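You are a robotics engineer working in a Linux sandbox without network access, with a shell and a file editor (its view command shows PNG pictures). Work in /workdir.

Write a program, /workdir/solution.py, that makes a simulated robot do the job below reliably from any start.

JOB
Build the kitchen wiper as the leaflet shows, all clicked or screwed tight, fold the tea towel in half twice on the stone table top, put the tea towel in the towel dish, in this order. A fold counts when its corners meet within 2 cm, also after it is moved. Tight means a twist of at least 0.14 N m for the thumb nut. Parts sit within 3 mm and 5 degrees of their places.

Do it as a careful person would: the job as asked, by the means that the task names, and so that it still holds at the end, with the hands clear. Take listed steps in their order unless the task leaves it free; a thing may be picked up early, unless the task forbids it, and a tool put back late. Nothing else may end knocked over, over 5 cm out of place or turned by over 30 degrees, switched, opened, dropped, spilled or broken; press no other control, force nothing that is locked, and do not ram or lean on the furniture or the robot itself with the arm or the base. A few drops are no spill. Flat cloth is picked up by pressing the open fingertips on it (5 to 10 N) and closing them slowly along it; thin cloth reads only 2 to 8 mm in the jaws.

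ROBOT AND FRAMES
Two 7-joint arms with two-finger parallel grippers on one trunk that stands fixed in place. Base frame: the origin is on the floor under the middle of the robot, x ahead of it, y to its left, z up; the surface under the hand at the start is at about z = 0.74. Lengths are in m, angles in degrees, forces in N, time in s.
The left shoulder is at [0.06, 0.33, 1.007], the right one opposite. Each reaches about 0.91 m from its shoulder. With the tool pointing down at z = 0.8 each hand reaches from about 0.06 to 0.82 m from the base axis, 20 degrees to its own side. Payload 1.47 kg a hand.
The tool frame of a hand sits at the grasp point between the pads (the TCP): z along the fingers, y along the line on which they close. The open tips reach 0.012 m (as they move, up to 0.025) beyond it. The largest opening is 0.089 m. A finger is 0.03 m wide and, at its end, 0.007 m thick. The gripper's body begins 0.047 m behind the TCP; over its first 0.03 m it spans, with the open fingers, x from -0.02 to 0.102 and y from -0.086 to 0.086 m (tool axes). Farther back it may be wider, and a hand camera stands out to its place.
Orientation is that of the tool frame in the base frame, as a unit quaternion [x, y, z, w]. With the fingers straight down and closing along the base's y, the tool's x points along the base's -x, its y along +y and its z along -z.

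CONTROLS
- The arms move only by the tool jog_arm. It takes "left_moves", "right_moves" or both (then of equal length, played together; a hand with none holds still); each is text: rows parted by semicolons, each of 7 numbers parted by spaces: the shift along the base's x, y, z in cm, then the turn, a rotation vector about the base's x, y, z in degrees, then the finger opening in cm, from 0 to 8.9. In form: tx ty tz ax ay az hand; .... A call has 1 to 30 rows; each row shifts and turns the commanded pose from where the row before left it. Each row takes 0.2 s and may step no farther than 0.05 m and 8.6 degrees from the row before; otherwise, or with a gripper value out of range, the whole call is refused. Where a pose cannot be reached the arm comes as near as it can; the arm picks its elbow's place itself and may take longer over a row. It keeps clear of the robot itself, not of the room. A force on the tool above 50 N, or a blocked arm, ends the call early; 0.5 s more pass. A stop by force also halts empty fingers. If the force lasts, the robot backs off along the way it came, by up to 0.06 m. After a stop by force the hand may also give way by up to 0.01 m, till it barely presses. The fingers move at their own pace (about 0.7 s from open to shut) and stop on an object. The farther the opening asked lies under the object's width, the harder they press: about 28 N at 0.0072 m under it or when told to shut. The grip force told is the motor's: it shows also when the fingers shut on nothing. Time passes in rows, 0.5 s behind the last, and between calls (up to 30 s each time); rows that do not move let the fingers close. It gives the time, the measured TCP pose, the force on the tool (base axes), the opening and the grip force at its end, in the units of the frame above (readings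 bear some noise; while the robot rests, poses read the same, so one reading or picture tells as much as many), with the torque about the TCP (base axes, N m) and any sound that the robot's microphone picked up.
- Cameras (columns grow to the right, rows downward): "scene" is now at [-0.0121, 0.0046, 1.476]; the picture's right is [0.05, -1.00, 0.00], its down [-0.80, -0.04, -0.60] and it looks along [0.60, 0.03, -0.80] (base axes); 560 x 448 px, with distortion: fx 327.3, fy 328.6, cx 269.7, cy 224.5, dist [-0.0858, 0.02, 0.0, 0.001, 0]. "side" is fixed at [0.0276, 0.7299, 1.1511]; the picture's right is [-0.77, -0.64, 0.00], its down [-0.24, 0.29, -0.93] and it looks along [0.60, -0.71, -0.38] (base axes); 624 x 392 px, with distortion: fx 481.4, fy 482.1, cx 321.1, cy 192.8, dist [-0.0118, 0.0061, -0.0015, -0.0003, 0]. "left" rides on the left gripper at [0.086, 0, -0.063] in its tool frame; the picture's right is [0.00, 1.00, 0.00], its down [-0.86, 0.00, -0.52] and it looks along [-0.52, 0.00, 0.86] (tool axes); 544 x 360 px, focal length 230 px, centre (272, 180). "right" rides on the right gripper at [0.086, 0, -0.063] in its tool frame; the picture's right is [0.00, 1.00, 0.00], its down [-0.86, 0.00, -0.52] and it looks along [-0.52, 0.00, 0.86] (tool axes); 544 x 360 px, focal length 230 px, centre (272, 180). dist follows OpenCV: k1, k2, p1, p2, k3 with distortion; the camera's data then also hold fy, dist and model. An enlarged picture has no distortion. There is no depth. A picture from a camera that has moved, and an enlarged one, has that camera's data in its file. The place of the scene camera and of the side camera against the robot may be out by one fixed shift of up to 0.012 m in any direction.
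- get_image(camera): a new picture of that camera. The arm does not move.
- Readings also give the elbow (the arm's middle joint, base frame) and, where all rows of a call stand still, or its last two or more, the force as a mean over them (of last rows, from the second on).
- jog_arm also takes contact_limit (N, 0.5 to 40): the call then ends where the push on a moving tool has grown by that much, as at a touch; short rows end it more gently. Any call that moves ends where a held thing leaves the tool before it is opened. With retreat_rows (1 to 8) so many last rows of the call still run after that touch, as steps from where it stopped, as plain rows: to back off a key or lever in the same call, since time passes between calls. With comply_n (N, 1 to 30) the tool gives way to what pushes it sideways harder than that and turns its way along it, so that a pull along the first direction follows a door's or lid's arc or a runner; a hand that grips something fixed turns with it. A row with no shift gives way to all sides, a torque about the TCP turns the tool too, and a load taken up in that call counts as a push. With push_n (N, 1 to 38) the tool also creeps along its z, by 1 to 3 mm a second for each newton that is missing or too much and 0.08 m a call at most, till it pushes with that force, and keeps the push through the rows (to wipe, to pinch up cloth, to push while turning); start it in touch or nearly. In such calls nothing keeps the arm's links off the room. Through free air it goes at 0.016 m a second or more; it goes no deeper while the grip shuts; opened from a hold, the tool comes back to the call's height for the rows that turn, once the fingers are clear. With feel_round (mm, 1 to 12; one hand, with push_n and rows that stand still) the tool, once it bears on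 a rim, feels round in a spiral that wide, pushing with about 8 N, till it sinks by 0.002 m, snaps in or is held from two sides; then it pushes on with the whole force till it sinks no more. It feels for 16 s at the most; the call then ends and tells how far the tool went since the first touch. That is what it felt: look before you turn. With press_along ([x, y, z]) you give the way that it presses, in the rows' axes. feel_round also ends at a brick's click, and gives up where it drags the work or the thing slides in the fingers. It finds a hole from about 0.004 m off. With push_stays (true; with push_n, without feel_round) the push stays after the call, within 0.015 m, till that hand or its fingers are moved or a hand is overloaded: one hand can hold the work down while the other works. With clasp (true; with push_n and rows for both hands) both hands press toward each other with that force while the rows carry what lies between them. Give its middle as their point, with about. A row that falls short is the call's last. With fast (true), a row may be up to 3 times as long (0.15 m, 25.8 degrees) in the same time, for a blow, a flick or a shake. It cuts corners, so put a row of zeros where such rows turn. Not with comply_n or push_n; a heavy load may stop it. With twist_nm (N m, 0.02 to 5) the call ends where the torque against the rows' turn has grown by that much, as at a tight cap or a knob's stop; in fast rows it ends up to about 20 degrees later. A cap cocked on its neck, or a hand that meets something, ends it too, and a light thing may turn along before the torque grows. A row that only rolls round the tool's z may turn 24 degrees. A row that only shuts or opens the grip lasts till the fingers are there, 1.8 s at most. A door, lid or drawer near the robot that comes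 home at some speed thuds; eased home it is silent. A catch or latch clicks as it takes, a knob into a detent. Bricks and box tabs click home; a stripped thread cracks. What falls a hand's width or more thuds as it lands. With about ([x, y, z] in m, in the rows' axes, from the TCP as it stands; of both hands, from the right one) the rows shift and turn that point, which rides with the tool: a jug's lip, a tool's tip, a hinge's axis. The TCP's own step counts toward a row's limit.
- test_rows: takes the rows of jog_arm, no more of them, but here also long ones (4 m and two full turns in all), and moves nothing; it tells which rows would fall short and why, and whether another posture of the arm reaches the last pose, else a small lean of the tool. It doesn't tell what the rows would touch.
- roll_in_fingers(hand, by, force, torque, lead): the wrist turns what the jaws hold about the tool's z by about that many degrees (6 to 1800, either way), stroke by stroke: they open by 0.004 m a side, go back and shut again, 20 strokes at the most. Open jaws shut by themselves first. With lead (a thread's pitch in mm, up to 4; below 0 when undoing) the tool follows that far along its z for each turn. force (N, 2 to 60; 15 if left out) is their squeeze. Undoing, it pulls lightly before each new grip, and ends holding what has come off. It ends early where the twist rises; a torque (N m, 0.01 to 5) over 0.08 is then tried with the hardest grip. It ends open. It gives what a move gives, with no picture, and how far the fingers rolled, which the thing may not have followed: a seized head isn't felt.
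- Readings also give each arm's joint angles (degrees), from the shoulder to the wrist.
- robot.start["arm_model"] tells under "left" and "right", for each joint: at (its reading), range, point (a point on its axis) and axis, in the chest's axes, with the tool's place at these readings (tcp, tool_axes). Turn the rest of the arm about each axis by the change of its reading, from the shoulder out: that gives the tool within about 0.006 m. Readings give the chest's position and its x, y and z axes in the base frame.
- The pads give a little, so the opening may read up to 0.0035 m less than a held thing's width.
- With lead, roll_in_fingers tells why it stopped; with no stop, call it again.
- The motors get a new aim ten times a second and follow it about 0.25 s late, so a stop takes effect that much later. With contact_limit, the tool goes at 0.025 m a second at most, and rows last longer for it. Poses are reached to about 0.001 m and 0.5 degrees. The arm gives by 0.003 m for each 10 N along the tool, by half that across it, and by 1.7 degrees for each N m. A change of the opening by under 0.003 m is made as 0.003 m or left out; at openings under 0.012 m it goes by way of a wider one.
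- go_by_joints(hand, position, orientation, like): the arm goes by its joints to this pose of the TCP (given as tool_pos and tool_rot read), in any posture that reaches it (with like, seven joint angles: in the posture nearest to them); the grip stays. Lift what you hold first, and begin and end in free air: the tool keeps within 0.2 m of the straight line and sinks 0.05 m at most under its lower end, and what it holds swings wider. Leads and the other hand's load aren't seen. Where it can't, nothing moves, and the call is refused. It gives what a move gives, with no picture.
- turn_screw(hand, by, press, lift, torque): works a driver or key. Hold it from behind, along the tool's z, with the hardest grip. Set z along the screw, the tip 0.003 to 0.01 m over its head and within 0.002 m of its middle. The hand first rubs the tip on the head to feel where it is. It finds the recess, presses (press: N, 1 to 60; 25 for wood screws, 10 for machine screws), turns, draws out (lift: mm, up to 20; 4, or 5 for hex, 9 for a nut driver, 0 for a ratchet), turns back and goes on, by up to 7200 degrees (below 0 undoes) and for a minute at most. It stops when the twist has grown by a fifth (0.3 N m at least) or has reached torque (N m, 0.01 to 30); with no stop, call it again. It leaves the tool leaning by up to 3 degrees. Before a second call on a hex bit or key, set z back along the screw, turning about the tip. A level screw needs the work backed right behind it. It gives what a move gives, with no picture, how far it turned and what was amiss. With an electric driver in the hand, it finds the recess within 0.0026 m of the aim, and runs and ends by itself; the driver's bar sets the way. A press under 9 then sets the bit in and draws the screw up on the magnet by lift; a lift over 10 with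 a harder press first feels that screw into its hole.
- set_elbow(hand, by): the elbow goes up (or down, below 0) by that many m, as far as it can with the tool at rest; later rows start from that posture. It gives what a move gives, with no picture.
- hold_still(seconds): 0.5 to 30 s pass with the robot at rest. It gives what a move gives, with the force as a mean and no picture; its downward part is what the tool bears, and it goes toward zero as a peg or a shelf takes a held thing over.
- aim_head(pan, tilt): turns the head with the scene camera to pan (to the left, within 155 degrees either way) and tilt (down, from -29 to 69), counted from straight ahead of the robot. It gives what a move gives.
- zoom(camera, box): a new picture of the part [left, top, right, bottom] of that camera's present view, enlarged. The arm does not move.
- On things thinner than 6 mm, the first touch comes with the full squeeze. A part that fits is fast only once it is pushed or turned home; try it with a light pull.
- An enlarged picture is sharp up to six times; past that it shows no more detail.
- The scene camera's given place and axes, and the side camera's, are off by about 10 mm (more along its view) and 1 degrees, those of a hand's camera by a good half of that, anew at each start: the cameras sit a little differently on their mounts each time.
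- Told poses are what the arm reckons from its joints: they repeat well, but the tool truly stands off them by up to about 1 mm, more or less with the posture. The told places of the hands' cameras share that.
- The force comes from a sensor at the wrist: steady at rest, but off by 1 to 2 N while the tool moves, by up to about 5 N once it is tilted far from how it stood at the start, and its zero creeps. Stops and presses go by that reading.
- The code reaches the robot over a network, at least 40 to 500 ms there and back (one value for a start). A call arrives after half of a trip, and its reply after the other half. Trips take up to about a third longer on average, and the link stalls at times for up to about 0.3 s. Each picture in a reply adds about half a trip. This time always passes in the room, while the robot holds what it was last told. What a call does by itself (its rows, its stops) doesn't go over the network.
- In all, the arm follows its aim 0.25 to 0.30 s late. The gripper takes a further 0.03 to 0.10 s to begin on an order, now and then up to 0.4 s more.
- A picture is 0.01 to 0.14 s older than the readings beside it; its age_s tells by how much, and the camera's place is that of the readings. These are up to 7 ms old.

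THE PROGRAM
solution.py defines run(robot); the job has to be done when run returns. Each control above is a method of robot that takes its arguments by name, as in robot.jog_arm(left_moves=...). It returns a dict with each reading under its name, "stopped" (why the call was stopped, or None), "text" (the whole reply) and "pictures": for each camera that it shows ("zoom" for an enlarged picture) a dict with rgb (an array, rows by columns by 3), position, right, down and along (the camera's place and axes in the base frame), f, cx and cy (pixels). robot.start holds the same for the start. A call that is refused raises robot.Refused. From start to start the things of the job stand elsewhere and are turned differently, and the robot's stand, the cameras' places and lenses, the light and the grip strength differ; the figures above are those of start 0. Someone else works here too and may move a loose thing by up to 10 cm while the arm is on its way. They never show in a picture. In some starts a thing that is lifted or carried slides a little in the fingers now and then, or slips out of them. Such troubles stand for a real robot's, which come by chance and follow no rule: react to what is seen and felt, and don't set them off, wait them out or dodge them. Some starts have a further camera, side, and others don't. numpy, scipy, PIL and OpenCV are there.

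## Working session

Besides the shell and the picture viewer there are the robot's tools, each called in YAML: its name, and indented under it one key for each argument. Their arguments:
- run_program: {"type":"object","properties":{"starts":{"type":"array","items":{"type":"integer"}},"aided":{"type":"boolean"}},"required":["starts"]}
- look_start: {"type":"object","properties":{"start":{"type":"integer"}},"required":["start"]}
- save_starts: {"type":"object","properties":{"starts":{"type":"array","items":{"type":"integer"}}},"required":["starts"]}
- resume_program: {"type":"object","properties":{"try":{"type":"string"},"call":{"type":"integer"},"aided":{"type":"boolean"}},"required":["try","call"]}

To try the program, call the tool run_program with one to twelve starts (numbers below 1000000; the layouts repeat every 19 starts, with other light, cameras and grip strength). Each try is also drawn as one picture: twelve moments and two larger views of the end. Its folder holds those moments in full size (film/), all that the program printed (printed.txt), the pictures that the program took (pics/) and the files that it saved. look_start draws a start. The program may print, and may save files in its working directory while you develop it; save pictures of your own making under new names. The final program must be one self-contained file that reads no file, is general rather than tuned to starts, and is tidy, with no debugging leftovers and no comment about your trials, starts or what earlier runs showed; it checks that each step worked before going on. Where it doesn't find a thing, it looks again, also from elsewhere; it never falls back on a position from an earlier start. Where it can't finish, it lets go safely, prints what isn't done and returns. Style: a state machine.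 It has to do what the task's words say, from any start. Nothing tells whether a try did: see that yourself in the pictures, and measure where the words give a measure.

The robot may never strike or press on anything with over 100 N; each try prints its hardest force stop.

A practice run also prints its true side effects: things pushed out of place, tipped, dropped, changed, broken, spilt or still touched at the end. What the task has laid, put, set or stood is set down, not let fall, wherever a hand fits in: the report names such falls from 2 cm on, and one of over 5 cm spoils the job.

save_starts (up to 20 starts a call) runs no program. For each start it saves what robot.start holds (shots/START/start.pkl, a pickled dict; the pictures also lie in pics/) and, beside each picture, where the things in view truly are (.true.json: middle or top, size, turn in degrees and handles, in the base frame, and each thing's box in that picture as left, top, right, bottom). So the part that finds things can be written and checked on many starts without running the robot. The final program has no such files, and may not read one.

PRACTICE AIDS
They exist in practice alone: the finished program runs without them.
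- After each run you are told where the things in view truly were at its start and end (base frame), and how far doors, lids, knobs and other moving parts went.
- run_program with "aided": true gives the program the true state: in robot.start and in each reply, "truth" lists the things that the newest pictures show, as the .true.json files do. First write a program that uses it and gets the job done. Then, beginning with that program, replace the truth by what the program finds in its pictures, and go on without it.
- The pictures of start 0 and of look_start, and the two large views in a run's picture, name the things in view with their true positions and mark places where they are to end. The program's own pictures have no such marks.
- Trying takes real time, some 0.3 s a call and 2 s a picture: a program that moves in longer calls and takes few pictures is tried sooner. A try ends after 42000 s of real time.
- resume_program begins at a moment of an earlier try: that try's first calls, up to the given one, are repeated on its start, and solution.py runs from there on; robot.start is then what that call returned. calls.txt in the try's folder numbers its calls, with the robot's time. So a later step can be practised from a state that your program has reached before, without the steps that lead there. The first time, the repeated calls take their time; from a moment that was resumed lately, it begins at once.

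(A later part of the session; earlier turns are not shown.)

```bash
cd /workdir/dev; cat p72_fold.py
```

```text
# ---------------------------------------------------------------- folding the tea towel

CORNER_INSET = 0.02
RIDGE_OPENING, RIDGE_PITCH, RIDGE_HEIGHT = 0.05, 12, 0.007
SCOOP_OPENING, SCOOP_BITE, TAIL = 0.04, 0.028, 0.157
DISH_FLOOR, OVERHANG = 0.004, 0.085
MAX_TOWS, MAX_STROKES = 4, 12
TRIED = np.array([0, 1, 3, 6, 10, 16, 25, 40, 60, 90])


def lays_from(holds, sides=(-90,), **style):
    """Lays in all directions; `sides` are their courses, counted from the line between the hands."""
    return [Lay(hold, np.zeros(3), hold.line + turn + side, hold.line + turn, **style)
            for hold in holds for turn in np.arange(-180, 180, 15) - wrap(hold.line, 15) for side in sides]


class Folder:
    """Knows how the towel is spread, folded and put away."""

    def __init__(self, hands):
        self.hands, self.bench, self.body = hands, hands.bench, hands.body
        self.fingers = ClothHands(hands)
        self.arm = hands.body.right
        self.place = None
        self.folds, self.crease = 0, None
        self.tugs = self.tows = self.hauls = self.spreadings = 0
        self.strokes, self.is_tucked = [], False
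        self.chance = np.random.default_rng(0)

    @property
    def cloth(self):
        return self.fingers.cloth

    def views_of(self, place):
        """Pictures of a place from two sides, each taken from as near as the right hand gets."""
        lookouts = []
        for offset in (-0.12, 0.06):
            over = at_height(place, 1.06) + offset * heading(90)
            beyond = max(0.0, distance(over, self.arm.shoulder) - 0.6)
            azimuth = self.arm.azimuth(over)
            lean = lean_towards(azimuth, min(30.0, beyond / 0.006))
            lookouts.append(tool_frame(over - beyond * heading(azimuth), max(90.0, azimuth + 50), lean))
        return self.hands.tour(self.arm, lookouts)

    def cloth_in(self, views, place):
        """The towel as the views show it round a place, or None."""
        bench = self.bench
        low, high = np.maximum(place[:2] - 0.4, (bench.front - 0.1, -1)), place[:2] + 0.4
        plan = functools.reduce(Plan.take_in, [Plan(view, low, high, CLOTH_Z + 2 * MM * self.folds, MM, bench.blinds) for view in views])
        dark = plan.under(bench.dish.frame.world(1.3 * DISH_SOLID))
        dark[:max(0, round((bench.front - low[0]) / MM))] = True
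        patches = blobs(towel_mask(plan, dark) & plan.seen, 0.005 / MM ** 2)
        return Cloth(plan, max(patches, key=np.sum)) if patches else None

    def look(self):
        """Find the towel where it was left, or else anywhere on the table."""
        bench = self.bench
        middle = bench.front + 0.2
        places = [bench.towel.mean(axis=0) if self.place is None else self.place,
                  *(np.array([middle, y, TABLE_Z]) for y in (0.0, -0.35, 0.2))]
        for place in places:
            for _ in range(2):
                cloth = self.cloth_in(self.views_of(place), place)
                if cloth and distance(cloth.middle, place) < 0.12:
                    self.fingers.false_alarm &= distance(cloth.middle, place) < 0.004
                    self.fingers.cloth, self.place = cloth, cloth.middle
                    self.fingers.obstacles = bench.obstacles(towel=False)
                    seen(self.body, cloth)
                    return
                if cloth is None:
                    break
                place = cloth.middle
        raise Lost("the tea towel was not found")

    def find_dish(self):
        self.bench.dish = find_dish(self.views_of(self.bench.dish.middle), self.bench)

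    def has_room(self, points, overhang=0.0):
        """For each row of points, whether cloth can lie on all of them."""
        bench, step = self.bench, 0.005
        free = np.ones((260, 400), bool)
        cell = lambda points: tuple(np.moveaxis(np.clip((points[..., :2] + (0, 1)) / step, 0, (259, 399)).astype(int), -1, 0))
        sheet = bench.leaflet.sheet(60, 45)
        free[cell(np.vstack([bench.obstacles(towel=False), sheet + 0.05 * bench.leaflet.foot.axes[:, 0]]))] = False
        free = ndimage.distance_transform_edt(free) > 0.03 / step
        return (free[cell(points)] & (points[..., 0] > bench.front - overhang) & (points[..., 1] < bench.left_end)).all(axis=-1)

    def best_lay(self, kinds, width, best_course=None):
        """The cheapest way to lay the towel on a free place; `kinds` are the lays to choose from, wherever they end."""
        ends = np.stack(np.meshgrid(self.bench.front + np.arange(0.03, 0.5, 0.015), np.arange(-0.3, 0.3, 0.03),
                                    TABLE_Z + LANDING), axis=-1).reshape(-1, 3)
        lays = []
        for kind in kinds:
            prints = kind.footprint(width) - kind.end + ends[:, None]
            costs = (self.middle_cost(prints) + abs(kind.line - kind.hold.line) / 180 + sum(pinch.cost for pinch in kind.hold.pinches) / 3
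                     + (0 if best_course is None else abs(wrap(kind.course - best_course)) / 30))
            usable = np.flatnonzero(self.has_room(prints, OVERHANG * kind.unrolls) & replace(kind, end=ends).may_reach())
            lays += [(costs[index], replace(kind, end=ends[index])) for index in usable[np.argsort(costs[usable])][TRIED[TRIED < len(usable)]]]
        for count, (_, lay) in enumerate(sorted(lays, key=lambda option: option[0])):
            stages = lay.stages(lay.hold.span)
            if (all(self.fingers.is_passable(lay.hold.way(*part)) for part in (stages[-1:], stages[:1], stages, lay.lift))
                    and (not lay.unrolls or lay.lands_upright())):
                log("  lay", lay.end, round(lay.course), round(lay.line - lay.hold.line), "tried", count)
                self.place = lay.footprint(width).mean(axis=0)
                self.tugs = self.tows = 0
                self.strokes, self.is_tucked = [], False
                return lay
        return None

    def middle_cost(self, prints):
        """How far each footprint is from where both hands reach it well."""
        middles = prints.mean(axis=1)
        farthest = np.maximum(prints[..., 0].max(axis=1) - 0.68, 0)
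        nearest = np.maximum(max(0.33, self.bench.front + 0.03) - prints[..., 0].min(axis=1), 0)
        return np.hypot(middles[:, 0] - 0.52, middles[:, 1]) / 0.15 + farthest / 0.06 + nearest / 0.04

    def pinch_places(self, edge):
        """For both ends of an edge: the nearest place on the outline with room to pinch, the pinch's tip and its ridge."""
        cloth, places = self.cloth, []
        for corner, way in zip(edge.ends, (1, -1)):
            for inset in range(round(CORNER_INSET / MM) - 2, 65, 5):
                index = (corner.index + way * inset) % len(cloth.outline)
                along = fitted_line(cloth.along(index, -12 * way, 25 * way))[1] * way
                frame = Frame.level(cloth.outline[index], bearing(along))
                if cloth.plan.sample(cloth.mask, frame.world(block((-11, 0, 11), (6, 30, edge.flap / MM + 24), (0,)))).all():
                    break
            places.append((index, frame.world([0, edge.flap, 0]), frame.yaw))
        return list(zip(*places))

    def spread(self, edge):
        """Hang the towel from the ends of an edge and draw it flat onto the table; returns whether the hands can."""
        places, tips, ridges = self.pinch_places(edge)
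        slack = np.clip(edge.length - edge.seen_length, 0.0, 0.025)
        holds = [Hold(list(pair), bearing(tips[1] - tips[0]), self.cloth.length_between(*places), edge.depth - edge.flap - PINCH_OPENING / 2, slack)
                 for pair in self.fingers.pairs(tips, ridges)]
        kinds = lays_from(holds, outside=max(self.bench.front - 0.06, 0.195), flap=edge.flap)
        lay = self.best_lay([kind for kind in kinds if abs(wrap(kind.course)) < 35], edge.seen_length, 0)
        if lay:
            self.spreadings += 1
            self.fingers.take(lay.hold)
            self.fingers.hang_and_lay(lay)
            self.fingers.unroll(lay)
        return bool(lay)

    def tug(self, edge):
        """Pull at one end of an edge that falls short, and at the other one the next time; returns whether it did."""
        if edge.length - edge.seen_length < 0.012 or self.tugs >= 2 or self.cloth.lies_open > 0.8:
            return False
        self.tugs += 1
        corner = edge.ends[self.tugs % 2]
        start = corner.inside(0.022)
        end = start - 0.08 * (corner.backward if self.tugs % 2 else corner.onward)
        log("  tug", start, end)
        return self.has_room(self.cloth.outline + end - start, np.inf) and self.fingers.slide((start, end), thickness=0.03)

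    @property
    def overhangs(self):
        return self.cloth.outline[:, 0].min() < self.bench.front + 0.003

    def tow_strokes(self):
        """Ways to draw the towel by a point near its border: start, end, and the turn by which it swings in behind."""
        cloth, strokes = self.cloth, []
        points = [*cloth.outline[::60], *(bend.pos for bend in cloth.bends)]
        for point, angle, length in itertools.product(points, range(-90, 91, 15), np.arange(0.03, 0.3, 0.03)):
            start = point + 0.035 * unit(cloth.middle - point)
            lever = distance(start, cloth.middle)
            fading = math.exp(-length * lever / (lever ** 2 + 0.15 * cloth.area))
            turn = angle - 2 * math.degrees(math.atan(fading * math.tan(math.radians(angle / 2))))
            strokes.append((start, start + length * heading(bearing(start - cloth.middle) + angle), turn))
        return strokes

    def tow(self, places, to_spread=False):
        """Draw the towel to where the hands, side by side, can pinch two places on it; returns whether it did.

        To be spread it needs the first place on the right, and it may hang a little over the table's edge.
        """
        if self.tows >= MAX_TOWS:
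            return False
        cloth, front = self.cloth, self.bench.front
        strokes, outline = self.tow_strokes(), cloth.outline[::15].copy()
        hanging = outline[:, 0] < front + 0.003
        outline[hanging, 0] -= min(OVERHANG, (TOWEL_WIDTH * TOWEL_LENGTH - cloth.area) / (0.015 * hanging.sum() + 0.03))
        moved = np.array([Frame.level(end, turn).world(np.vstack([places, outline]) - start) for start, end, turn in strokes])
        pairs, outlines = moved[:, :2], moved[:, 2:]
        left, right = (np.maximum(abs(np.hypot(*(pairs - arm.shoulder).T[:2]) - 0.5) - 0.17, 0) for arm in self.body.arms)
        strains = right[0] + left[1] if to_spread else np.minimum(right[0] + left[1], left[0] + right[1])
        skews = np.array([abs(wrap(bearing(second - first) - 90, 360 if to_spread else 180)) for first, second in pairs])
        nearest = np.minimum(outlines[..., 0].min(axis=1) + OVERHANG * (to_spread and cloth.lies_open > 0.75), pairs[..., 0].min(axis=1))
        costs = (2 * strains + 0.3 * abs(pairs[..., 1].mean(axis=1)) + np.maximum(skews - 30, 0) / 400
                 + [0.15 * distance(start, end) + abs(turn) / 2000 for start, end, turn in strokes]
                 + 3 * np.maximum(front + 0.025 - nearest, 0) + ~self.has_room(outlines, np.inf))
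        for index in np.argsort(costs)[:400]:
            if self.fingers.slide(strokes[index], thickness=0.012 if cloth.lies_open > 0.8 else 0.04):
                log("  tow", *strokes[index], round(costs[index], 3))
                self.tows, self.place = self.tows + 1, outlines[index].mean(axis=0)
                return True
        return False

    def shake_out(self):
        """Lift the towel by one corner, or by a point that sticks out, and lay it down anew."""
        cloth = self.cloth
        bends = sorted(cloth.bends, key=lambda bend: -(bend.merit + distance(bend.pos, cloth.middle) / 0.2 + self.chance.random()))
        for point in [bend.pos + 0.034 * unit(cloth.middle - bend.pos) for bend in bends] + [cloth.middle]:
            ridge = bearing(point - cloth.middle)
            holds = [Hold([pinch], ridge + 90, 0.0, 0.4, crosswise=True)
                     for arm in self.body.arms for pinch in self.fingers.pinches(arm, point, ridge)]
            lay = self.best_lay(lays_from(holds), 0.18)
            if lay:
                self.fingers.take(lay.hold)
                self.fingers.hang_and_lay(lay)
                return self.fingers.release()
        raise Setback("no hand can get at the tea towel")

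    def open_up(self):
        """Do the most promising thing to get the crumpled towel open; the longer it takes, the more is left to chance."""
        merits = {edge: edge.merit * (1 + self.chance.random() * max(0, self.spreadings - 2) / 8) for edge in self.cloth.edges}
        edges = sorted(merits, key=merits.get, reverse=True)
        log("  edges", [(round(float(edge.merit), 2), edge.is_short, round(float(edge.seen_length), 3)) for edge in edges])
        good = [edge for edge in edges if merits[edge] > 0.9 * merits[edges[0]]]
        if not (edges and (self.tug(edges[0]) or any(map(self.spread, good)) or self.tow(self.pinch_places(edges[0])[1], True)
                           or any(map(self.spread, edges[len(good):])))):
            self.shake_out()

    def slack_lines(self, corners):
        """The edges and diagonals of the spread towel that fall short, worst first, and by how much."""
        lines = [(index, (index + 1) % 4, *((TOWEL_WIDTH, 0.003) if corner.way == 1 else (TOWEL_LENGTH, 0.005)))
                 for index, corner in enumerate(corners)]
        lines += [(index, index + 2, math.hypot(TOWEL_WIDTH, TOWEL_LENGTH), 0.009) for index in (0, 1)]
        slacks = [((first, second), length - distance(corners[first].pos, corners[second].pos), allowed)
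                  for first, second, length, allowed in lines]
        log("  slack", [round(1000 * slack, 1) for _, slack, _ in slacks], [round(float(corner.merit), 2) for corner in corners])
        lenience = 1 + min(len(self.strokes), 4) / 3
        return {ends: slack for ends, slack, allowed in sorted(slacks, key=lambda line: line[2] - line[1]) if slack > lenience * allowed}

    def tauten(self, corners, line, slacks):
        """Slide two corners apart until the cloth between them is taut; the one that lies farther in goes farther."""
        blames = np.array([0.004 + sum(slack for other, slack in slacks.items() if end in other and other != line) for end in line])
        strokes = []
        for (corner, other), share in zip(itertools.permutations([corners[end] for end in line]), blames / blames.sum()):
            start = corner.inside(CORNER_INSET)
            strokes.append((start, start + (share * slacks[line] + 0.003) * unit(corner.pos - other.pos)))
        return self.fingers.slide(*strokes)

    def smooth(self):
        """Tauten the slackest line of the spread towel; returns whether it has one that the hands get at."""
        corners = self.cloth.rectangle()
        slacks = self.slack_lines(corners)
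        for line, slack in slacks.items():
            if self.tauten(corners, line, slacks):
                log("  tautened", line)
                self.strokes.append((line, slack))
                return True
        return False

    def can_be_smoothed(self):
        """Whether strokes may get the towel flat. A line that stays short when it is pulled has a corner turned in."""
        if self.cloth.lies_open < (0.65 if self.strokes or self.overhangs else 0.8) or len(self.strokes) >= MAX_STROKES:
            return False
        corners = self.cloth.rectangle()
        slacks = self.slack_lines(corners)
        self.is_tucked |= any(slacks.get(line, 0.0) > max(before - 0.005, 0.012) for line, before in self.strokes[-1:])
        return not self.is_tucked and (self.overhangs or all(corner.merit for corner in corners))

    def lies_flat(self):
        corners = self.cloth.rectangle()
        return all(corner.merit for corner in corners) and max(self.slack_lines(corners).values(), default=0.0) < 0.01

    def crease_places(self, inset):
        """The places on the spread towel's long middle line at this distance from its short edges, and the line's bearings."""
        corners = self.cloth.rectangle()
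        chords = [(first.pos, second.pos) for first, second in zip(corners, corners[1:] + corners[:1]) if first.way == 1]
        return ([(first + second) / 2 + inset * left_of(unit(second - first)) for first, second in chords],
                [bearing(second - first) + 90 for first, second in chords])

    def fold_lengthwise(self):
        """Lift the towel by its long middle line and lay it down doubled; returns whether the hands can."""
        for inset in (0.024, 0.045):
            tips, ridges = self.crease_places(inset)
            holds = [Hold(list(pair), bearing(tips[1] - tips[0]), TOWEL_LENGTH - 2 * inset, (TOWEL_WIDTH - PINCH_OPENING) / 2)
                     for pair in self.fingers.pairs(tips, ridges)]
            lay = self.best_lay(lays_from(holds, (-90, 90), tilt=45), TOWEL_LENGTH, 180)
            if lay:
                self.fingers.take(lay.hold)
                self.fingers.hang_and_lay(lay)
                self.fingers.release()
                self.folds, self.crease = 1, lay.course
                return True
        return False

    def excess(self):
        """How much wider than a neatly folded towel the outline is; infinite if it has another shape."""
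        box = self.cloth.box(self.crease)
        sides = np.linalg.norm(np.roll(box, -1, axis=0) - box, axis=1)
        log("  size", sides * 1000)
        widths, lengths = (sides[1::2], sides[::2]) if self.folds == 1 else (sides[::2], sides[1::2])
        if np.all(abs(lengths - TOWEL_LENGTH / self.folds + 0.006) < 0.018 * self.folds) and widths.min() > 0.11:
            return widths.max() - TOWEL_WIDTH / 2
        return np.inf

    def lies_in_dish(self):
        places = self.bench.dish.frame.local(self.cloth.outline)[:, :2]
        return inside_convex(DISH_SOLID[hull_order(DISH_SOLID[:, :2]), :2], places, 0.0).all()

    def best_haul(self, grips, goals, height):
        """The best way to haul the towel to the first goal that allows it; a goal is an end and a course."""
        for end, course in goals:
            hauls = [Haul(Hold([pinch], pinch.yaw, 0.0, TAIL), self.bench.front - 0.04, end, course, line, height)
                     for pinch in grips for line in course + np.arange(-450, 631, 180) if abs(line - pinch.yaw) < 200]
            hauls = [haul for haul in hauls if self.fingers.is_passable(haul.way)]
            if hauls:
                haul = min(hauls, key=lambda haul: haul.cost)
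                log("  haul", end, round(course), round(haul.hold.line), round(haul.line), round(haul.cost))
                return haul
        raise Setback("the hand cannot draw the towel over the table's edge")

    def haul_onto_table(self, grips):
        obstacles = self.bench.obstacles(sheet=False, towel=False)
        ends = np.array([(self.bench.front + 0.21, y, TABLE_Z + TUFT_HEIGHT) for y in (-0.1, -0.05, -0.15, 0, -0.2, 0.05, 0.1)])
        taken = intrudes(obstacles, ends, 0, [block((-220, 40), (-95, 95), (0,))])
        return self.best_haul(grips, [(end, 0.0) for end in ends[~taken]], 0.035)

    def haul(self, haul):
        self.place = haul.end - 0.07 * heading(haul.course)
        self.fingers.hang_and_haul(haul)
        self.fingers.release()
        self.folds, self.crease = 2, haul.course

    def fold_crosswise(self):
        """Gather a ridge across the doubled towel, lift the towel by it and haul it onto the table."""
        fingers = self.fingers
        _, _, first, second = self.cloth.box(self.crease)
        middle, inwards = (first + second) / 2, left_of(unit(first - second))
        crease = self.cloth.border(middle - 0.06 * inwards, -inwards)
        pinches = {pinch.yaw: pinch for pinch in
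                   fingers.pinches(self.arm, crease + 0.014 * inwards, bearing(inwards), (RIDGE_PITCH,), RIDGE_OPENING)}
        tip = at_height((crease + middle) / 2, TABLE_Z + RIDGE_HEIGHT)
        haul = self.haul_onto_table([replace(pinch, tip=tip, pitch=0.0) for pinch in pinches.values()])
        pinch, (grip,) = pinches[haul.hold.line], haul.hold.pinches
        fingers.hover(self.arm, pinch.pose, pinch.opening, alone=True)
        fingers.gather(pinch, 10)
        if self.arm.width < 0.003:
            fingers.check_grip([self.arm], "did not pinch up the towel")
            self.folds = 0
            raise Lost("the fingers gathered only the upper layer of the towel")
        self.arm.stay(opening=RIDGE_OPENING)
        self.arm.move(self.arm.aim.raised(0.03))
        fingers.grip_ridge(grip)
        shot(self.body, "gripped")
        self.hauls = 0
        self.haul(haul)

    def scoop_and_haul(self, choose):
        """Scoop the twice folded towel up by its last crease; `choose` gives the haul for the possible grips."""
        box = self.cloth.box(self.crease + 180)
        first, second = (box[end] + (TOWEL_LENGTH / 2 - SCOOP_BITE) * unit(box[3 - end] - box[end]) for end in (0, 1))
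        tip, ridge = (first + second) / 2, bearing(second - first)
        self.fingers.obstacles = self.bench.obstacles(self.bench.dish, towel=False)
        haul = choose(self.fingers.pinches(self.arm, tip, ridge, opening=SCOOP_OPENING, z=TABLE_Z + 0.006))
        self.fingers.scoop(haul.hold.pinches[0], ridge + 90)
        self.haul(haul)

    def even_out(self):
        """Haul the twice folded towel onto the table once more, which lines its layers up."""
        self.hauls += 1
        self.scoop_and_haul(self.haul_onto_table)

    def stow(self):
        """Haul the twice folded towel from the table's edge over the rim into the dish."""
        dish = self.bench.dish.frame
        courses = np.clip(wrap(dish.yaw, 180) / 2, -15, 15) + np.array([0, 6, -6, 12, -12])
        goals = [(dish.pos + 0.07 * heading(course) + (TUFT_HEIGHT + DISH_FLOOR) * UP, course) for course in courses]
        self.scoop_and_haul(lambda grips: self.best_haul(grips, goals, 0.07))
```

```bash
cd /workdir/dev; cat p9_job.py p8_survey.py; cat xdev.py xj.py xk.py xo.py mk.sh
```

```text
# ---------------------------------------------------------------- the state machine

State = enum.Enum("State", "SURVEY PLAN SHIFT_PART LAY_PART_DOWN MOVE_WORK TAKE_PART FIT_PART PRESS_PART SCREW_PART CHECK_PART "
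                           "RECOVER FIND_ON_WORK SET_WIPER_ASIDE FIND_DISH LOOK_AT_TOWEL SPREAD_TOWEL SMOOTH_TOWEL TOW_TOWEL "
                           "FOLD_LENGTHWISE FOLD_CROSSWISE EVEN_OUT_TOWEL STOW_TOWEL DONE GIVE_UP")
MAX_SETBACKS, MAX_TOWEL_LOOKS = 6, 70


class Job:
    """Each state is the method of its name; it returns the next state or raises a Setback."""

    def __init__(self, robot):
        self.body, self.bench = Body(robot), Bench()
        self.hands = Hands(self.body, self.bench)
        self.surveyor, self.builder = Surveyor(self.hands), Builder(self.hands)
        self.folder = Folder(self.hands)
        self.state = State.SURVEY
        self.surveyed = self.wiper_is_aside = False
        self.part = None
        self.setbacks = self.towel_looks = 0

    def run(self):
        while self.state not in (State.DONE, State.GIVE_UP):
            try:
                self.state = getattr(self, self.state.name.lower())()
            except Setback as setback:
                print(f"Setback in {self.state.name}: {setback}.")
                self.setbacks += 1
                self.state = State.RECOVER if self.setbacks <= MAX_SETBACKS else State.GIVE_UP
        if self.state is State.GIVE_UP:
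            self.give_up()
        else:
            print("The wiper is built, and the folded tea towel lies in its dish.")

    def survey(self):
        self.surveyor.first_look()
        self.surveyed = True
        return State.PLAN

    def plan(self):
        """Choose what to do next for the current step of the leaflet."""
        builder, bench = self.builder, self.bench
        if builder.step == len(SEATS):
            return State.SET_WIPER_ASIDE
        if builder.site is None:
            builder.choose_site()
        on_site = builder.work_is_on_site()
        wanted = builder.next_part()
        blocking = [part for part in builder.in_the_way(builder.site)
                    if not (part is wanted and (on_site or part.kind is HANDLE))]
        if blocking:
            self.part = blocking[0]
            return State.SHIFT_PART
        if not on_site:
            return State.MOVE_WORK
        self.part = wanted
        return State.TAKE_PART

    def shift_part(self):
        self.hands.pick(self.part, self.builder.fetching_grasp)
        return State.LAY_PART_DOWN

    def lay_part_down(self):
        self.hands.put_down(self.builder.free_spot(self.hands.load))
        return State.PLAN

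    def move_work(self):
        self.builder.move_work()
        return State.PLAN

    def take_part(self):
        self.hands.pick(self.part, self.builder.best_grasp)
        return State.FIT_PART if self.hands.load.fits else State.LAY_PART_DOWN

    def fit_part(self):
        builder, arm = self.builder, self.builder.arm
        for _ in range(3):
            if builder.insert(builder.bring()):
                break
            arm.back_off(0.02)
        else:
            raise Setback(f"the {self.part.kind.name} does not go on")
        self.bench.parts.remove(self.part)
        if self.part.kind is NUT:
            return State.SCREW_PART
        self.hands.let_go()
        arm.back_off(0.03)
        return State.PRESS_PART if self.part.kind in SNAP_KINDS and not builder.snapped else State.CHECK_PART

    def press_part(self):
        if not self.builder.press_home():
            raise Setback(f"the {self.builder.seat.kind.name} did not snap in")
        return State.CHECK_PART

    def screw_part(self):
        builder = self.builder
        builder.screw_down()
        builder.arm.back_off(0.025)
        excess = builder.feel_top()
        builder.arm.back_off(0.03)
        if abs(excess) > 2 * MM:
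            raise Setback("the thumb nut is stuck above its place")
        return State.CHECK_PART

    def check_part(self):
        builder, bench = self.builder, self.bench
        height = builder.height_on_seat()
        if height is None or abs(height) > 3 * MM:
            raise Lost(f"the {builder.seat.kind.name} is not in its place")
        builder.step += 1
        bench.work.kind = WORK_KINDS[builder.step]
        moved = builder.site is None or distance(bench.work.frame.pos, builder.site.pos) > 0.02
        builder.site = None if moved or builder.step == HANDLE_STEP else bench.work.frame
        self.setbacks = 0
        return State.PLAN

    def set_wiper_aside(self):
        self.builder.set_aside()
        self.wiper_is_aside = True
        return State.FIND_DISH

    def find_dish(self):
        self.folder.find_dish()
        return State.LOOK_AT_TOWEL

    def look_at_towel(self):
        """Choose what to do next from how the towel lies."""
        folder = self.folder
        folder.look()
        self.towel_looks += 1
        self.setbacks = 0
        excess = folder.excess() if folder.folds else np.inf
        if folder.folds == 2 and folder.lies_in_dish():
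            folder.folds = 2 if excess < 0.02 else 1
            return State.DONE if folder.folds == 2 else State.GIVE_UP
        if self.towel_looks > MAX_TOWEL_LOOKS:
            return State.GIVE_UP
        if folder.folds == 2 and excess < 0.04:
            return State.EVEN_OUT_TOWEL if excess > 0.008 and folder.hauls < 2 else State.STOW_TOWEL
        if folder.folds == 1 and excess < 0.005:
            return State.FOLD_CROSSWISE
        folder.folds = 0
        return State.SMOOTH_TOWEL if folder.can_be_smoothed() else State.SPREAD_TOWEL

    def spread_towel(self):
        self.folder.open_up()
        return State.LOOK_AT_TOWEL

    def smooth_towel(self):
        folder = self.folder
        if (folder.overhangs and folder.tow(folder.crease_places(0.024)[0])) or folder.smooth():
            return State.LOOK_AT_TOWEL
        return State.FOLD_LENGTHWISE if folder.lies_flat() else State.TOW_TOWEL

    def fold_lengthwise(self):
        return State.LOOK_AT_TOWEL if self.folder.fold_lengthwise() else State.TOW_TOWEL

    def tow_towel(self):
        folder = self.folder
        return State.LOOK_AT_TOWEL if folder.tow(folder.crease_places(0.024)[0]) else State.SPREAD_TOWEL

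    def fold_crosswise(self):
        self.folder.fold_crosswise()
        return State.FIND_DISH

    def even_out_towel(self):
        self.folder.even_out()
        return State.FIND_DISH

    def stow_towel(self):
        self.folder.stow()
        return State.FIND_DISH

    def recover(self):
        """Empty the hands safely and look at everything again."""
        self.empty_hands()
        if not self.surveyed:
            return State.SURVEY
        if self.wiper_is_aside:
            return State.FIND_DISH
        self.surveyor.look_again(self.builder.step)
        self.builder.site = None
        return State.FIND_ON_WORK if self.builder.part_is_unaccounted_for() else State.PLAN

    def empty_hands(self):
        hands = self.hands
        try:
            if self.wiper_is_aside:
                self.folder.fingers.put_down()
            elif hands.load and grips(hands.load.arm, hands.load.part.kind):
                hands.put_down(hands.load.part.frame)
        finally:
            hands.load = None
            for arm in self.body.arms:
                hands.get_clear(arm)

    def give_up(self):
        """Let go safely, and tell what is not done."""
        try:
            self.empty_hands()
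        except Setback as setback:
            print(f"Setback while letting go: {setback}.")
        undone = [f"fitting the {seat.kind.name}" for seat in SEATS[self.builder.step:]]
        undone += ["the first fold", "the second fold"][self.folder.folds:]
        print("Not done:", ", ".join([*undone, "putting the tea towel in its dish."]))

    def find_on_work(self):
        """A part that is no longer on the table may already sit on the work."""
        builder, kind = self.builder, self.builder.seat.kind
        builder.go_to_seat()
        if builder.height_on_seat() is None:
            raise Lost(f"a {kind.name} is missing")
        self.body.sounds.clear()
        return State.SCREW_PART if kind is NUT else State.PRESS_PART if kind in SNAP_KINDS else State.CHECK_PART


def run(robot):
    Job(robot).run()


# ---------------------------------------------------------------- looking over the table

FORWARD = lean_towards(0, 20)
LEFT_LOOKOUTS = [tool_frame([0.36, 0.08, 1.08], 0), tool_frame([0.60, 0.10, 1.08], 130, FORWARD),
                 tool_frame([0.64, 0.33, 1.08], 215, FORWARD), tool_frame([0.36, 0.42, 1.08], -20)]
RIGHT_LOOKOUTS = [tool_frame([0.38, -0.42, 1.08], 20), tool_frame([0.62, -0.25, 1.08], 180, FORWARD / 2),
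                  tool_frame([0.52, -0.06, 1.0], 110)]


class Surveyor:
    """Finds out where everything lies, and how the hand cameras sit."""

    def __init__(self, hands):
        self.hands, self.bench = hands, hands.bench
        self.left, self.right = hands.body.arms

    def sightings(self, views, kinds, blinds, freedom=ON_TABLE):
        low = (self.bench.front or PARTS_LOW[0], PARTS_LOW[1])
        return [(part, view.pixel_size(part.middle)) for view in views
                for part in find_parts(view, kinds, low, TABLE_HIGH, blinds, freedom)]

    def first_look(self):
        """Work out the left camera's mount, the leaflet's place and the table's edge."""
        bench, eye = self.bench, self.hands.eyes[self.left]
        self.right.take_posture(PARKING["right"])
        self.left.take_posture(LEFT_LOOKOUTS[0])
        views = self.hands.tour(self.left, LEFT_LOOKOUTS)
        rough = merged(self.sightings(views, (HANDLE, BAR, HEAD), (), (30, 30, 15, 0, 0, 20)))
        rough = [Part(part.kind, Frame.level(at_height(part.frame.pos, TABLE_Z), part.frame.yaw)) for part in rough]
        eye.error = mount_error(rough, views)
        views = eye.corrected(views)
        bench.leaflet = Leaflet.find(views)
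        bench.front = table_edge(views, (TABLE_LOW[0], -0.6), (0.56, 0.5), 0, 1) + 0.01
        self.find_parts(views, 0)
        used = bench.obstacles()[:, 1].max()
        bench.left_end = max(used, table_edge(views, (bench.front, used + 0.01), (bench.front + 0.32, 0.9), 1, -1) - 0.05)
        log("survey", eye.error.pos * 1000, rotation_vector(eye.error.axes))
        long_parts = [part for part in bench.things if not part.kind.is_round]
        near = min((part for part in long_parts if part.kind is not STRIP), key=lambda part: abs(distance(part.middle, self.left.shoulder) - 0.45))
        close = []
        for roll in (300, 220, 140, 60):
            pose = tool_frame(at_height(near.middle, 0.85), self.left.azimuth(near.middle) + roll)
            self.hands.go(self.left, bench.leaflet.kept_away(pose))
            close.append(eye.look(near.frame.world(near.kind.shape.points), 0.01))
        eye.error = mount_error(long_parts, views + close * 2)
        log("close", eye.error.pos * 1000, rotation_vector(eye.error.axes))
        views = eye.corrected(views)
        for part in long_parts:
            part.frame = fit_shape(part.kind.shape, part.frame, views, blinds=bench.blinds)[0]
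        eye = self.hands.eyes[self.right]
        right_views = self.hands.tour(self.right, RIGHT_LOOKOUTS)
        eye.error = mount_error(long_parts, right_views, measured=True)
        log("right", eye.error.pos * 1000, rotation_vector(eye.error.axes))
        right_views = eye.corrected(right_views)
        bench.towel = carved(right_views, towel_mask, (0.005, 0.02, 0.035, 0.05), bench)
        bench.dish = find_dish(right_views, bench)

    def look_again(self, step):
        """Find the work and the parts that are left anew; the right hand looks too if one is missing."""
        views = self.hands.tour(self.left, LEFT_LOOKOUTS)
        self.find_parts(views, step)
        if len(self.bench.parts) < len(SEATS) - step:
            self.find_parts(views + self.hands.tour(self.right, RIGHT_LOOKOUTS), step)

    def find_parts(self, views, step):
        bench = self.bench
        for kind in WORK_KINDS[step:step + 2]:
            works = merged(self.sightings(views, [kind], bench.blinds), 0.8 if kind is HEAD else 0.6)
            if works:
                break
        else:
            raise Lost(f"the {WORK_KINDS[step].name} was not found")
        bench.work = Part(WORK_KINDS[step], works[0].frame)
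        needed = [seat.kind for seat in SEATS[step:]]
        parts = merged(self.sightings(views, set(needed), bench.blinds + works[0].solids * (kind is not HEAD)))
        bench.parts = [part for kind in KINDS
                       for part in [part for part in parts if part.kind is kind][:needed.count(kind)]]


# ---- dev wrapper
import pickle, sys, io, base64, types, re, time
np.set_printoptions(precision=4,suppress=True,linewidth=200)
def truth(b,name): return [t for t in b.readings.get('truth',[]) if t['name']==name]
def extra(r):
    t=' | '.join(l for l in r['text'].split('\n') if not any(l.startswith(k) for k in('left_','right_','chest','head pan','time_s','truth')) and 'joints allow' not in l)
    return t.replace('the force on the tool changed by as much as was asked; the commanded pose now lies on the row\'s line, as far along as the tool got','TOUCH')
COUNT=[0]
LOG=open('log.txt','w')
def log(*a):
    print(*a,file=LOG); LOG.flush()
_call=Body.call
def _logged(self,control,**k):
    r=_call(self,control,**k)
    self.count=COUNT[0]=getattr(self,'count',0)+1
    if control in('zoom','get_image'):
        log(self.count,control,k.get('camera'),k.get('box')); return r
    sides=[s for s in('left','right') if s+'_moves' in k or k.get('hand')==s]
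    o={a:b for a,b in k.items() if not a.endswith('_moves') and a not in('hand','like','orientation','position')}
    for s in sides:
        a=getattr(self,s); y,l=yaw_and_lean(a.pose)
        log(self.count,'t%.1f'%r['time_s'],control[:4],s[0],k.get(s+'_moves','').count(';')+1,o or '',a.pose.pos,'y%.1f l%.1f'%(y,np.linalg.norm(l)),'F',a.force.round(1),'Tz',a.reading('torque')[2],'g',a.width,a.reading('finger_force'),'J%.0f/%.0f'%tuple(a.reading('joint angles')[0:3:2]),extra(r))
    return r
Body.call=_logged
_fit=fit_shape
def draw(view,items,name):
    if not DRAW: return
    im=np.clip(view.colour*140,0,255).astype(np.uint8); im=cv2.resize(im,None,fx=1.5,fy=1.5,interpolation=cv2.INTER_CUBIC)
    for shape,frame,*bl in items:
        for p in view.outline(shape,frame,*bl)[3]:
            cv2.circle(im,tuple(np.round(((p+0.5)*1.5-0.5)*8).astype(int).tolist()),6,(0,255,0),-1,cv2.LINE_AA,3)
    cv2.imwrite(name,im[...,::-1])
def _kinds(): return {'dish':DISH,**{'k%d'%i:k for i,k in enumerate(KINDS)},**{'w%d'%i:k for i,k in enumerate(WORK_KINDS) if i},**{'s%d'%i:k for i,k in enumerate(SEATS)}}
def _module():
    m=types.ModuleType(__name__); m.__dict__.update(globals()); sys.modules[__name__]=m
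def save(obj,body,tag=''):
    _module(); ids={id(v):k for k,v in _kinds().items()}; ids[id(body.robot)]='robot'
    class P(pickle.Pickler):
        def persistent_id(s,o): return ids.get(id(o))
    body.readings.pop('pictures',None)
    with open('ck%04d.pkl'%body.count,'wb') as f: P(f).dump(obj)
    log('CHECKPOINT',body.count,tag)
def load(path,robot):
    _module(); table={**_kinds(),'robot':robot}
    class U(pickle.Unpickler):
        def persistent_load(s,k): return table[k]
    return U(io.BytesIO(base64.b64decode(path))).load()
def report(b,bench):
    for p in bench.things:
        t=[t for t in truth(b,p.kind.name) if distance(t['centre'],p.middle)<0.04]
        log('  ',p.kind.name,p.frame.pos,round(p.frame.yaw,1),round(p.merit,2),[(x['centre'],x['yaw'],x['tilt']) for x in t])
import traceback
SHOT=[0]; T0=[]
def corners(b):
    t=truth(b,'tea towel')
    return (np.array(t[0]['own_corners']),t[0]) if t else (None,None)
def shot(b,tag):
    if not SHOTS: return
    SHOT[0]+=1; cam='side' if 'side' in b.robot.start['pictures'] and SHOTS=='side' else 'scene'
    v=View(b.call('get_image',camera=cam)['pictures'][cam]); c,t=corners(b)
    if c is not None: log('CORNERS',tag,((c-[0,0,0.74])*1000).round().astype(int).tolist(),'tip',(tip_of(b.right.pose)*1000-[0,0,740]).round(),b.right.width)
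    p=np.mean([a.pose.pos for a in b.arms if a.holds_something] or [b.right.pose.pos],axis=0)
    if c is not None: p=(p+c.mean(axis=0))/2
    u=v.project(p); w=min(0.25*v.focal/v.camera.local(p)[2],v.size[1]/1.6-1); h=w*.8
    u=np.clip(u,[w,h],v.size-[w,h]); pic=b.call('zoom',camera=cam,box=[round(u[0]-w),round(u[1]-h),round(u[0]+w),round(u[1]+h)])['pictures']['zoom']
    cv2.imwrite('s%02d_%s.png'%(SHOT[0],tag),cv2.resize(np.asarray(pic['rgb'])[...,2::-1],(480,384),interpolation=cv2.INTER_AREA))
def gaps(b,tag,haul):
    if 'truth' not in b.robot.start: return
    b.call('get_image',camera='scene'); c,t=corners(b); tip=tip_of(b.right.pose); d=truth(b,'towel dish')
    if c is None: return
    D=max(np.linalg.norm(p-q) for p in c for q in c)
    log('LAY',tag,'max %.0f'%(D*1000),'ahead',((c-tip)@heading(haul.course)*1000).round(),'side',((c-tip)@heading(haul.course+90)*1000).round(),'z',((c[:,2]-0.74)*1000).round(),b.right.width,d and d[0].get('top',d[0].get('centre'))[:2])
def seen(b,cl):
    try: _seen(b,cl)
    except Exception: log(traceback.format_exc())
def _seen(b,cl):
    SHOT[0]+=1; pl=cl.plan; im=np.clip(pl.raw*200,0,255).astype(np.uint8); im[~pl.seen]=0
    for q in pl.pixels(cl.outline[::2]).round().astype(int): im[q[1],q[0]]=(255,255,0)
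    P=lambda p:tuple(pl.pixels(p).round().astype(int).tolist())
    for k in cl.corners:
        cv2.line(im,P(k.pos),P(k.pos+0.02*k.onward),(255,0,0),1); cv2.line(im,P(k.pos),P(k.pos+0.02*k.backward),(0,0,255),1)
    c,t=corners(b); txt='%.2f '%cl.lies_open
    if t:
        for i,q in enumerate(c): cv2.circle(im,P(q),2,[(255,0,0),(0,255,255),(0,0,255),(255,0,255)][i],-1)
        D=lambda i,j:round(1000*np.linalg.norm(c[i]-c[j])); d=[D(0,1),D(2,3),D(1,2),D(0,3),D(0,2),D(1,3)]
        log('RESULT seen',cl.middle[:2].round(3),'open %.2f/%.2f'%(cl.lies_open,t['lies_open']),'merits',[(round(float(k.merit),2),round(1000*distance(k.pos,cl.outline[cl.nearest(k.pos)]),1)) for k in cl.corners],'edges',len(cl.edges),'true',d,'top',round(t['top_z']*1000-740)); txt+=str(d)
    else: log('RESULT seen',cl.middle[:2].round(3),'open %.2f/0'%cl.lies_open,'merits',[round(float(k.merit),2) for k in cl.corners])
    np.savez_compressed('s%02d_plan.npz'%SHOT[0],raw=np.clip(pl.raw*160,0,255).astype(np.uint8),colour=np.clip(pl.colour*160,0,255).astype(np.uint8),seen=pl.seen,mask=cl.mask,low=pl.low,z=pl.z,true=c if t else 0)
    for k in cl.bends: cv2.circle(im,P(k.pos),4,(255,128,0),1)
    m=np.array(P(cl.middle)); h=240; im=np.pad(im,((h,h),(h,h),(0,0)))[m[1]+20:m[1]+2*h-20,m[0]:m[0]+2*h]
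    im=np.ascontiguousarray(im[::-1,::-1]); cv2.putText(im,txt,(4,434),0,0.5,(255,0,0),1); cv2.imwrite('s%02d_seen.png'%SHOT[0],im[...,::-1])
def _wrap(name):
    f=getattr(Job,name)
    def g(self):
        if name in CKS and hasattr(self.body,'count'):
            keep=self.folder.fingers.cloth; self.folder.fingers.cloth=None; save(self,self.body,name); self.folder.fingers.cloth=keep
        if name=='find_dish': T0.append(self.body.readings['time_s'])
        log('STATE',name,self.builder.step,self.part.kind.name if self.part and name in('shift_part','take_part') else '')
        if name in('spread_towel','smooth_towel') and self.body.readings['time_s']>T0[0]+TMAX: print('TMAX'); return State.GIVE_UP
        if name==STOP[0]:
            STOP[1]-=1
            if STOP[1]<0: return State.DONE
        try: r=f(self)
        except Setback as e:
            log('SETBACK',e)
            if STOP[2]: shot(self.body,'setback'); print(e); return State.DONE
            raise
        if name in('survey','recover'): report(self.body,self.bench)
        return r
    setattr(Job,name,g)
CKS=('plan','recover','look_at_towel','set_wiper_aside','find_dish')
for _s in State:
    if hasattr(Job,_s.name.lower()) and _s.name!='GIVE_UP': _wrap(_s.name.lower())
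def run(robot):
    job=load(CK,robot) if CK else Job(robot)
    if CK:
        job.state=State[job.state.name]
        if not hasattr(job.bench,'left_end') or job.bench.left_end is None: job.bench.left_end=0.62
        if not isinstance(job.bench.dish,Part): job.bench.dish=Part(DISH,Frame.level(at_height(job.bench.dish.mean(axis=0),TABLE_Z)))
        if not hasattr(job,'folder'): job.folder=Folder(job.hands)
        for a,b in ((job,Job.__new__(Job)),(job.folder,Folder(job.hands))):
            for k,v in b.__dict__.items(): a.__dict__.setdefault(k,v)
        job.__dict__.setdefault('towel_looks',0); job.__dict__.setdefault('wiper_is_aside',(FIRST or job.state.name) in ('FIND_DISH','LOOK_AT_TOWEL'))
        if FIRST: job.state=State[FIRST]
    job.run()
def views(b,tag):
    """pictures of the held towel from the other hand"""
    L=b.left; tip=tip_of(b.right.pose); y=yaw_and_lean(b.right.pose)[0]
    SHOT[0]+=1; pic=b.call('get_image',camera='right')['pictures']['right']
    cv2.imwrite('s%02d_%s.png'%(SHOT[0],tag),cv2.resize(np.asarray(pic['rgb'])[...,2::-1],(544,360),interpolation=cv2.INTER_AREA))
def _skip(self):
    """dev: throw the parts off the table instead of building"""
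    b,H=self.bench,self.hands; b.parts.append(b.work); b.work=None
    todo=sorted(b.parts,key=lambda p:p.middle[0])
    for p in todo+todo:
        if not any(p is q for q in b.parts): continue
        try:
            g=self.builder.fetching_grasp(p); a=g.arm
            H.go(a,g.tool.raised(HOVER),min(g.opening+0.006,0.089)); a.move(g.tool.raised(0.001),step=0.015); a.stay(opening=0.0)
            yaw=a.azimuth([0.2,0,0])+a.roll(g.tool) if p.kind.is_round else None
            if yaw is None:
                y0=yaw_and_lean(g.tool)[0]; long=p.frame.yaw+(90 if p.kind is HANDLE else 0)
                yaw=min((y0+wrap(90-long,180)+k for k in (0,180)),key=lambda y:abs(a.roll(tool_frame([0.2,0,0.85],y))-180))
            a.move(a.within_reach(a.aim.raised(0.09)),b.leaflet.kept_away(a.within_reach(a.aim.raised(0.09))),tool_frame([max(b.front-0.1,0.19),0.03,0.85],yaw)); a.stay(opening=0.06)
            b.parts=[q for q in b.parts if q is not p]
            if a.is_contorted or not a.has_arrived(a.aim): H.park(a)
        except Setback as e:
            log('skip',p.kind.name,e)
            for a in self.body.arms: H.get_clear(a); H.park(a)
    self.builder.step=len(SEATS); b.work=Part(WORK_KINDS[-1],Frame.level([b.front+0.2,b.left_end-0.22,TABLE_Z],0))
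    self.wiper_is_aside=True
    return State.FIND_DISH
Job.plan=_skip
SHOTS=False; DRAW=False; STOP=[None,0,False]; FIRST=None; TMAX=600
#!/bin/bash
# mk.sh files... ; CK=path embeds a checkpoint
cd /workdir/dev; cat p[0-9]*.py "$@" > ../solution.py
if [ $# -gt 0 ]; then if [ -n "$CK" ]; then echo "CK='$(base64 -w0 /workdir/runs/$CK)'" >> ../solution.py; else echo "CK=None" >> ../solution.py; fi; fi
python3 -m py_compile ../solution.py
```

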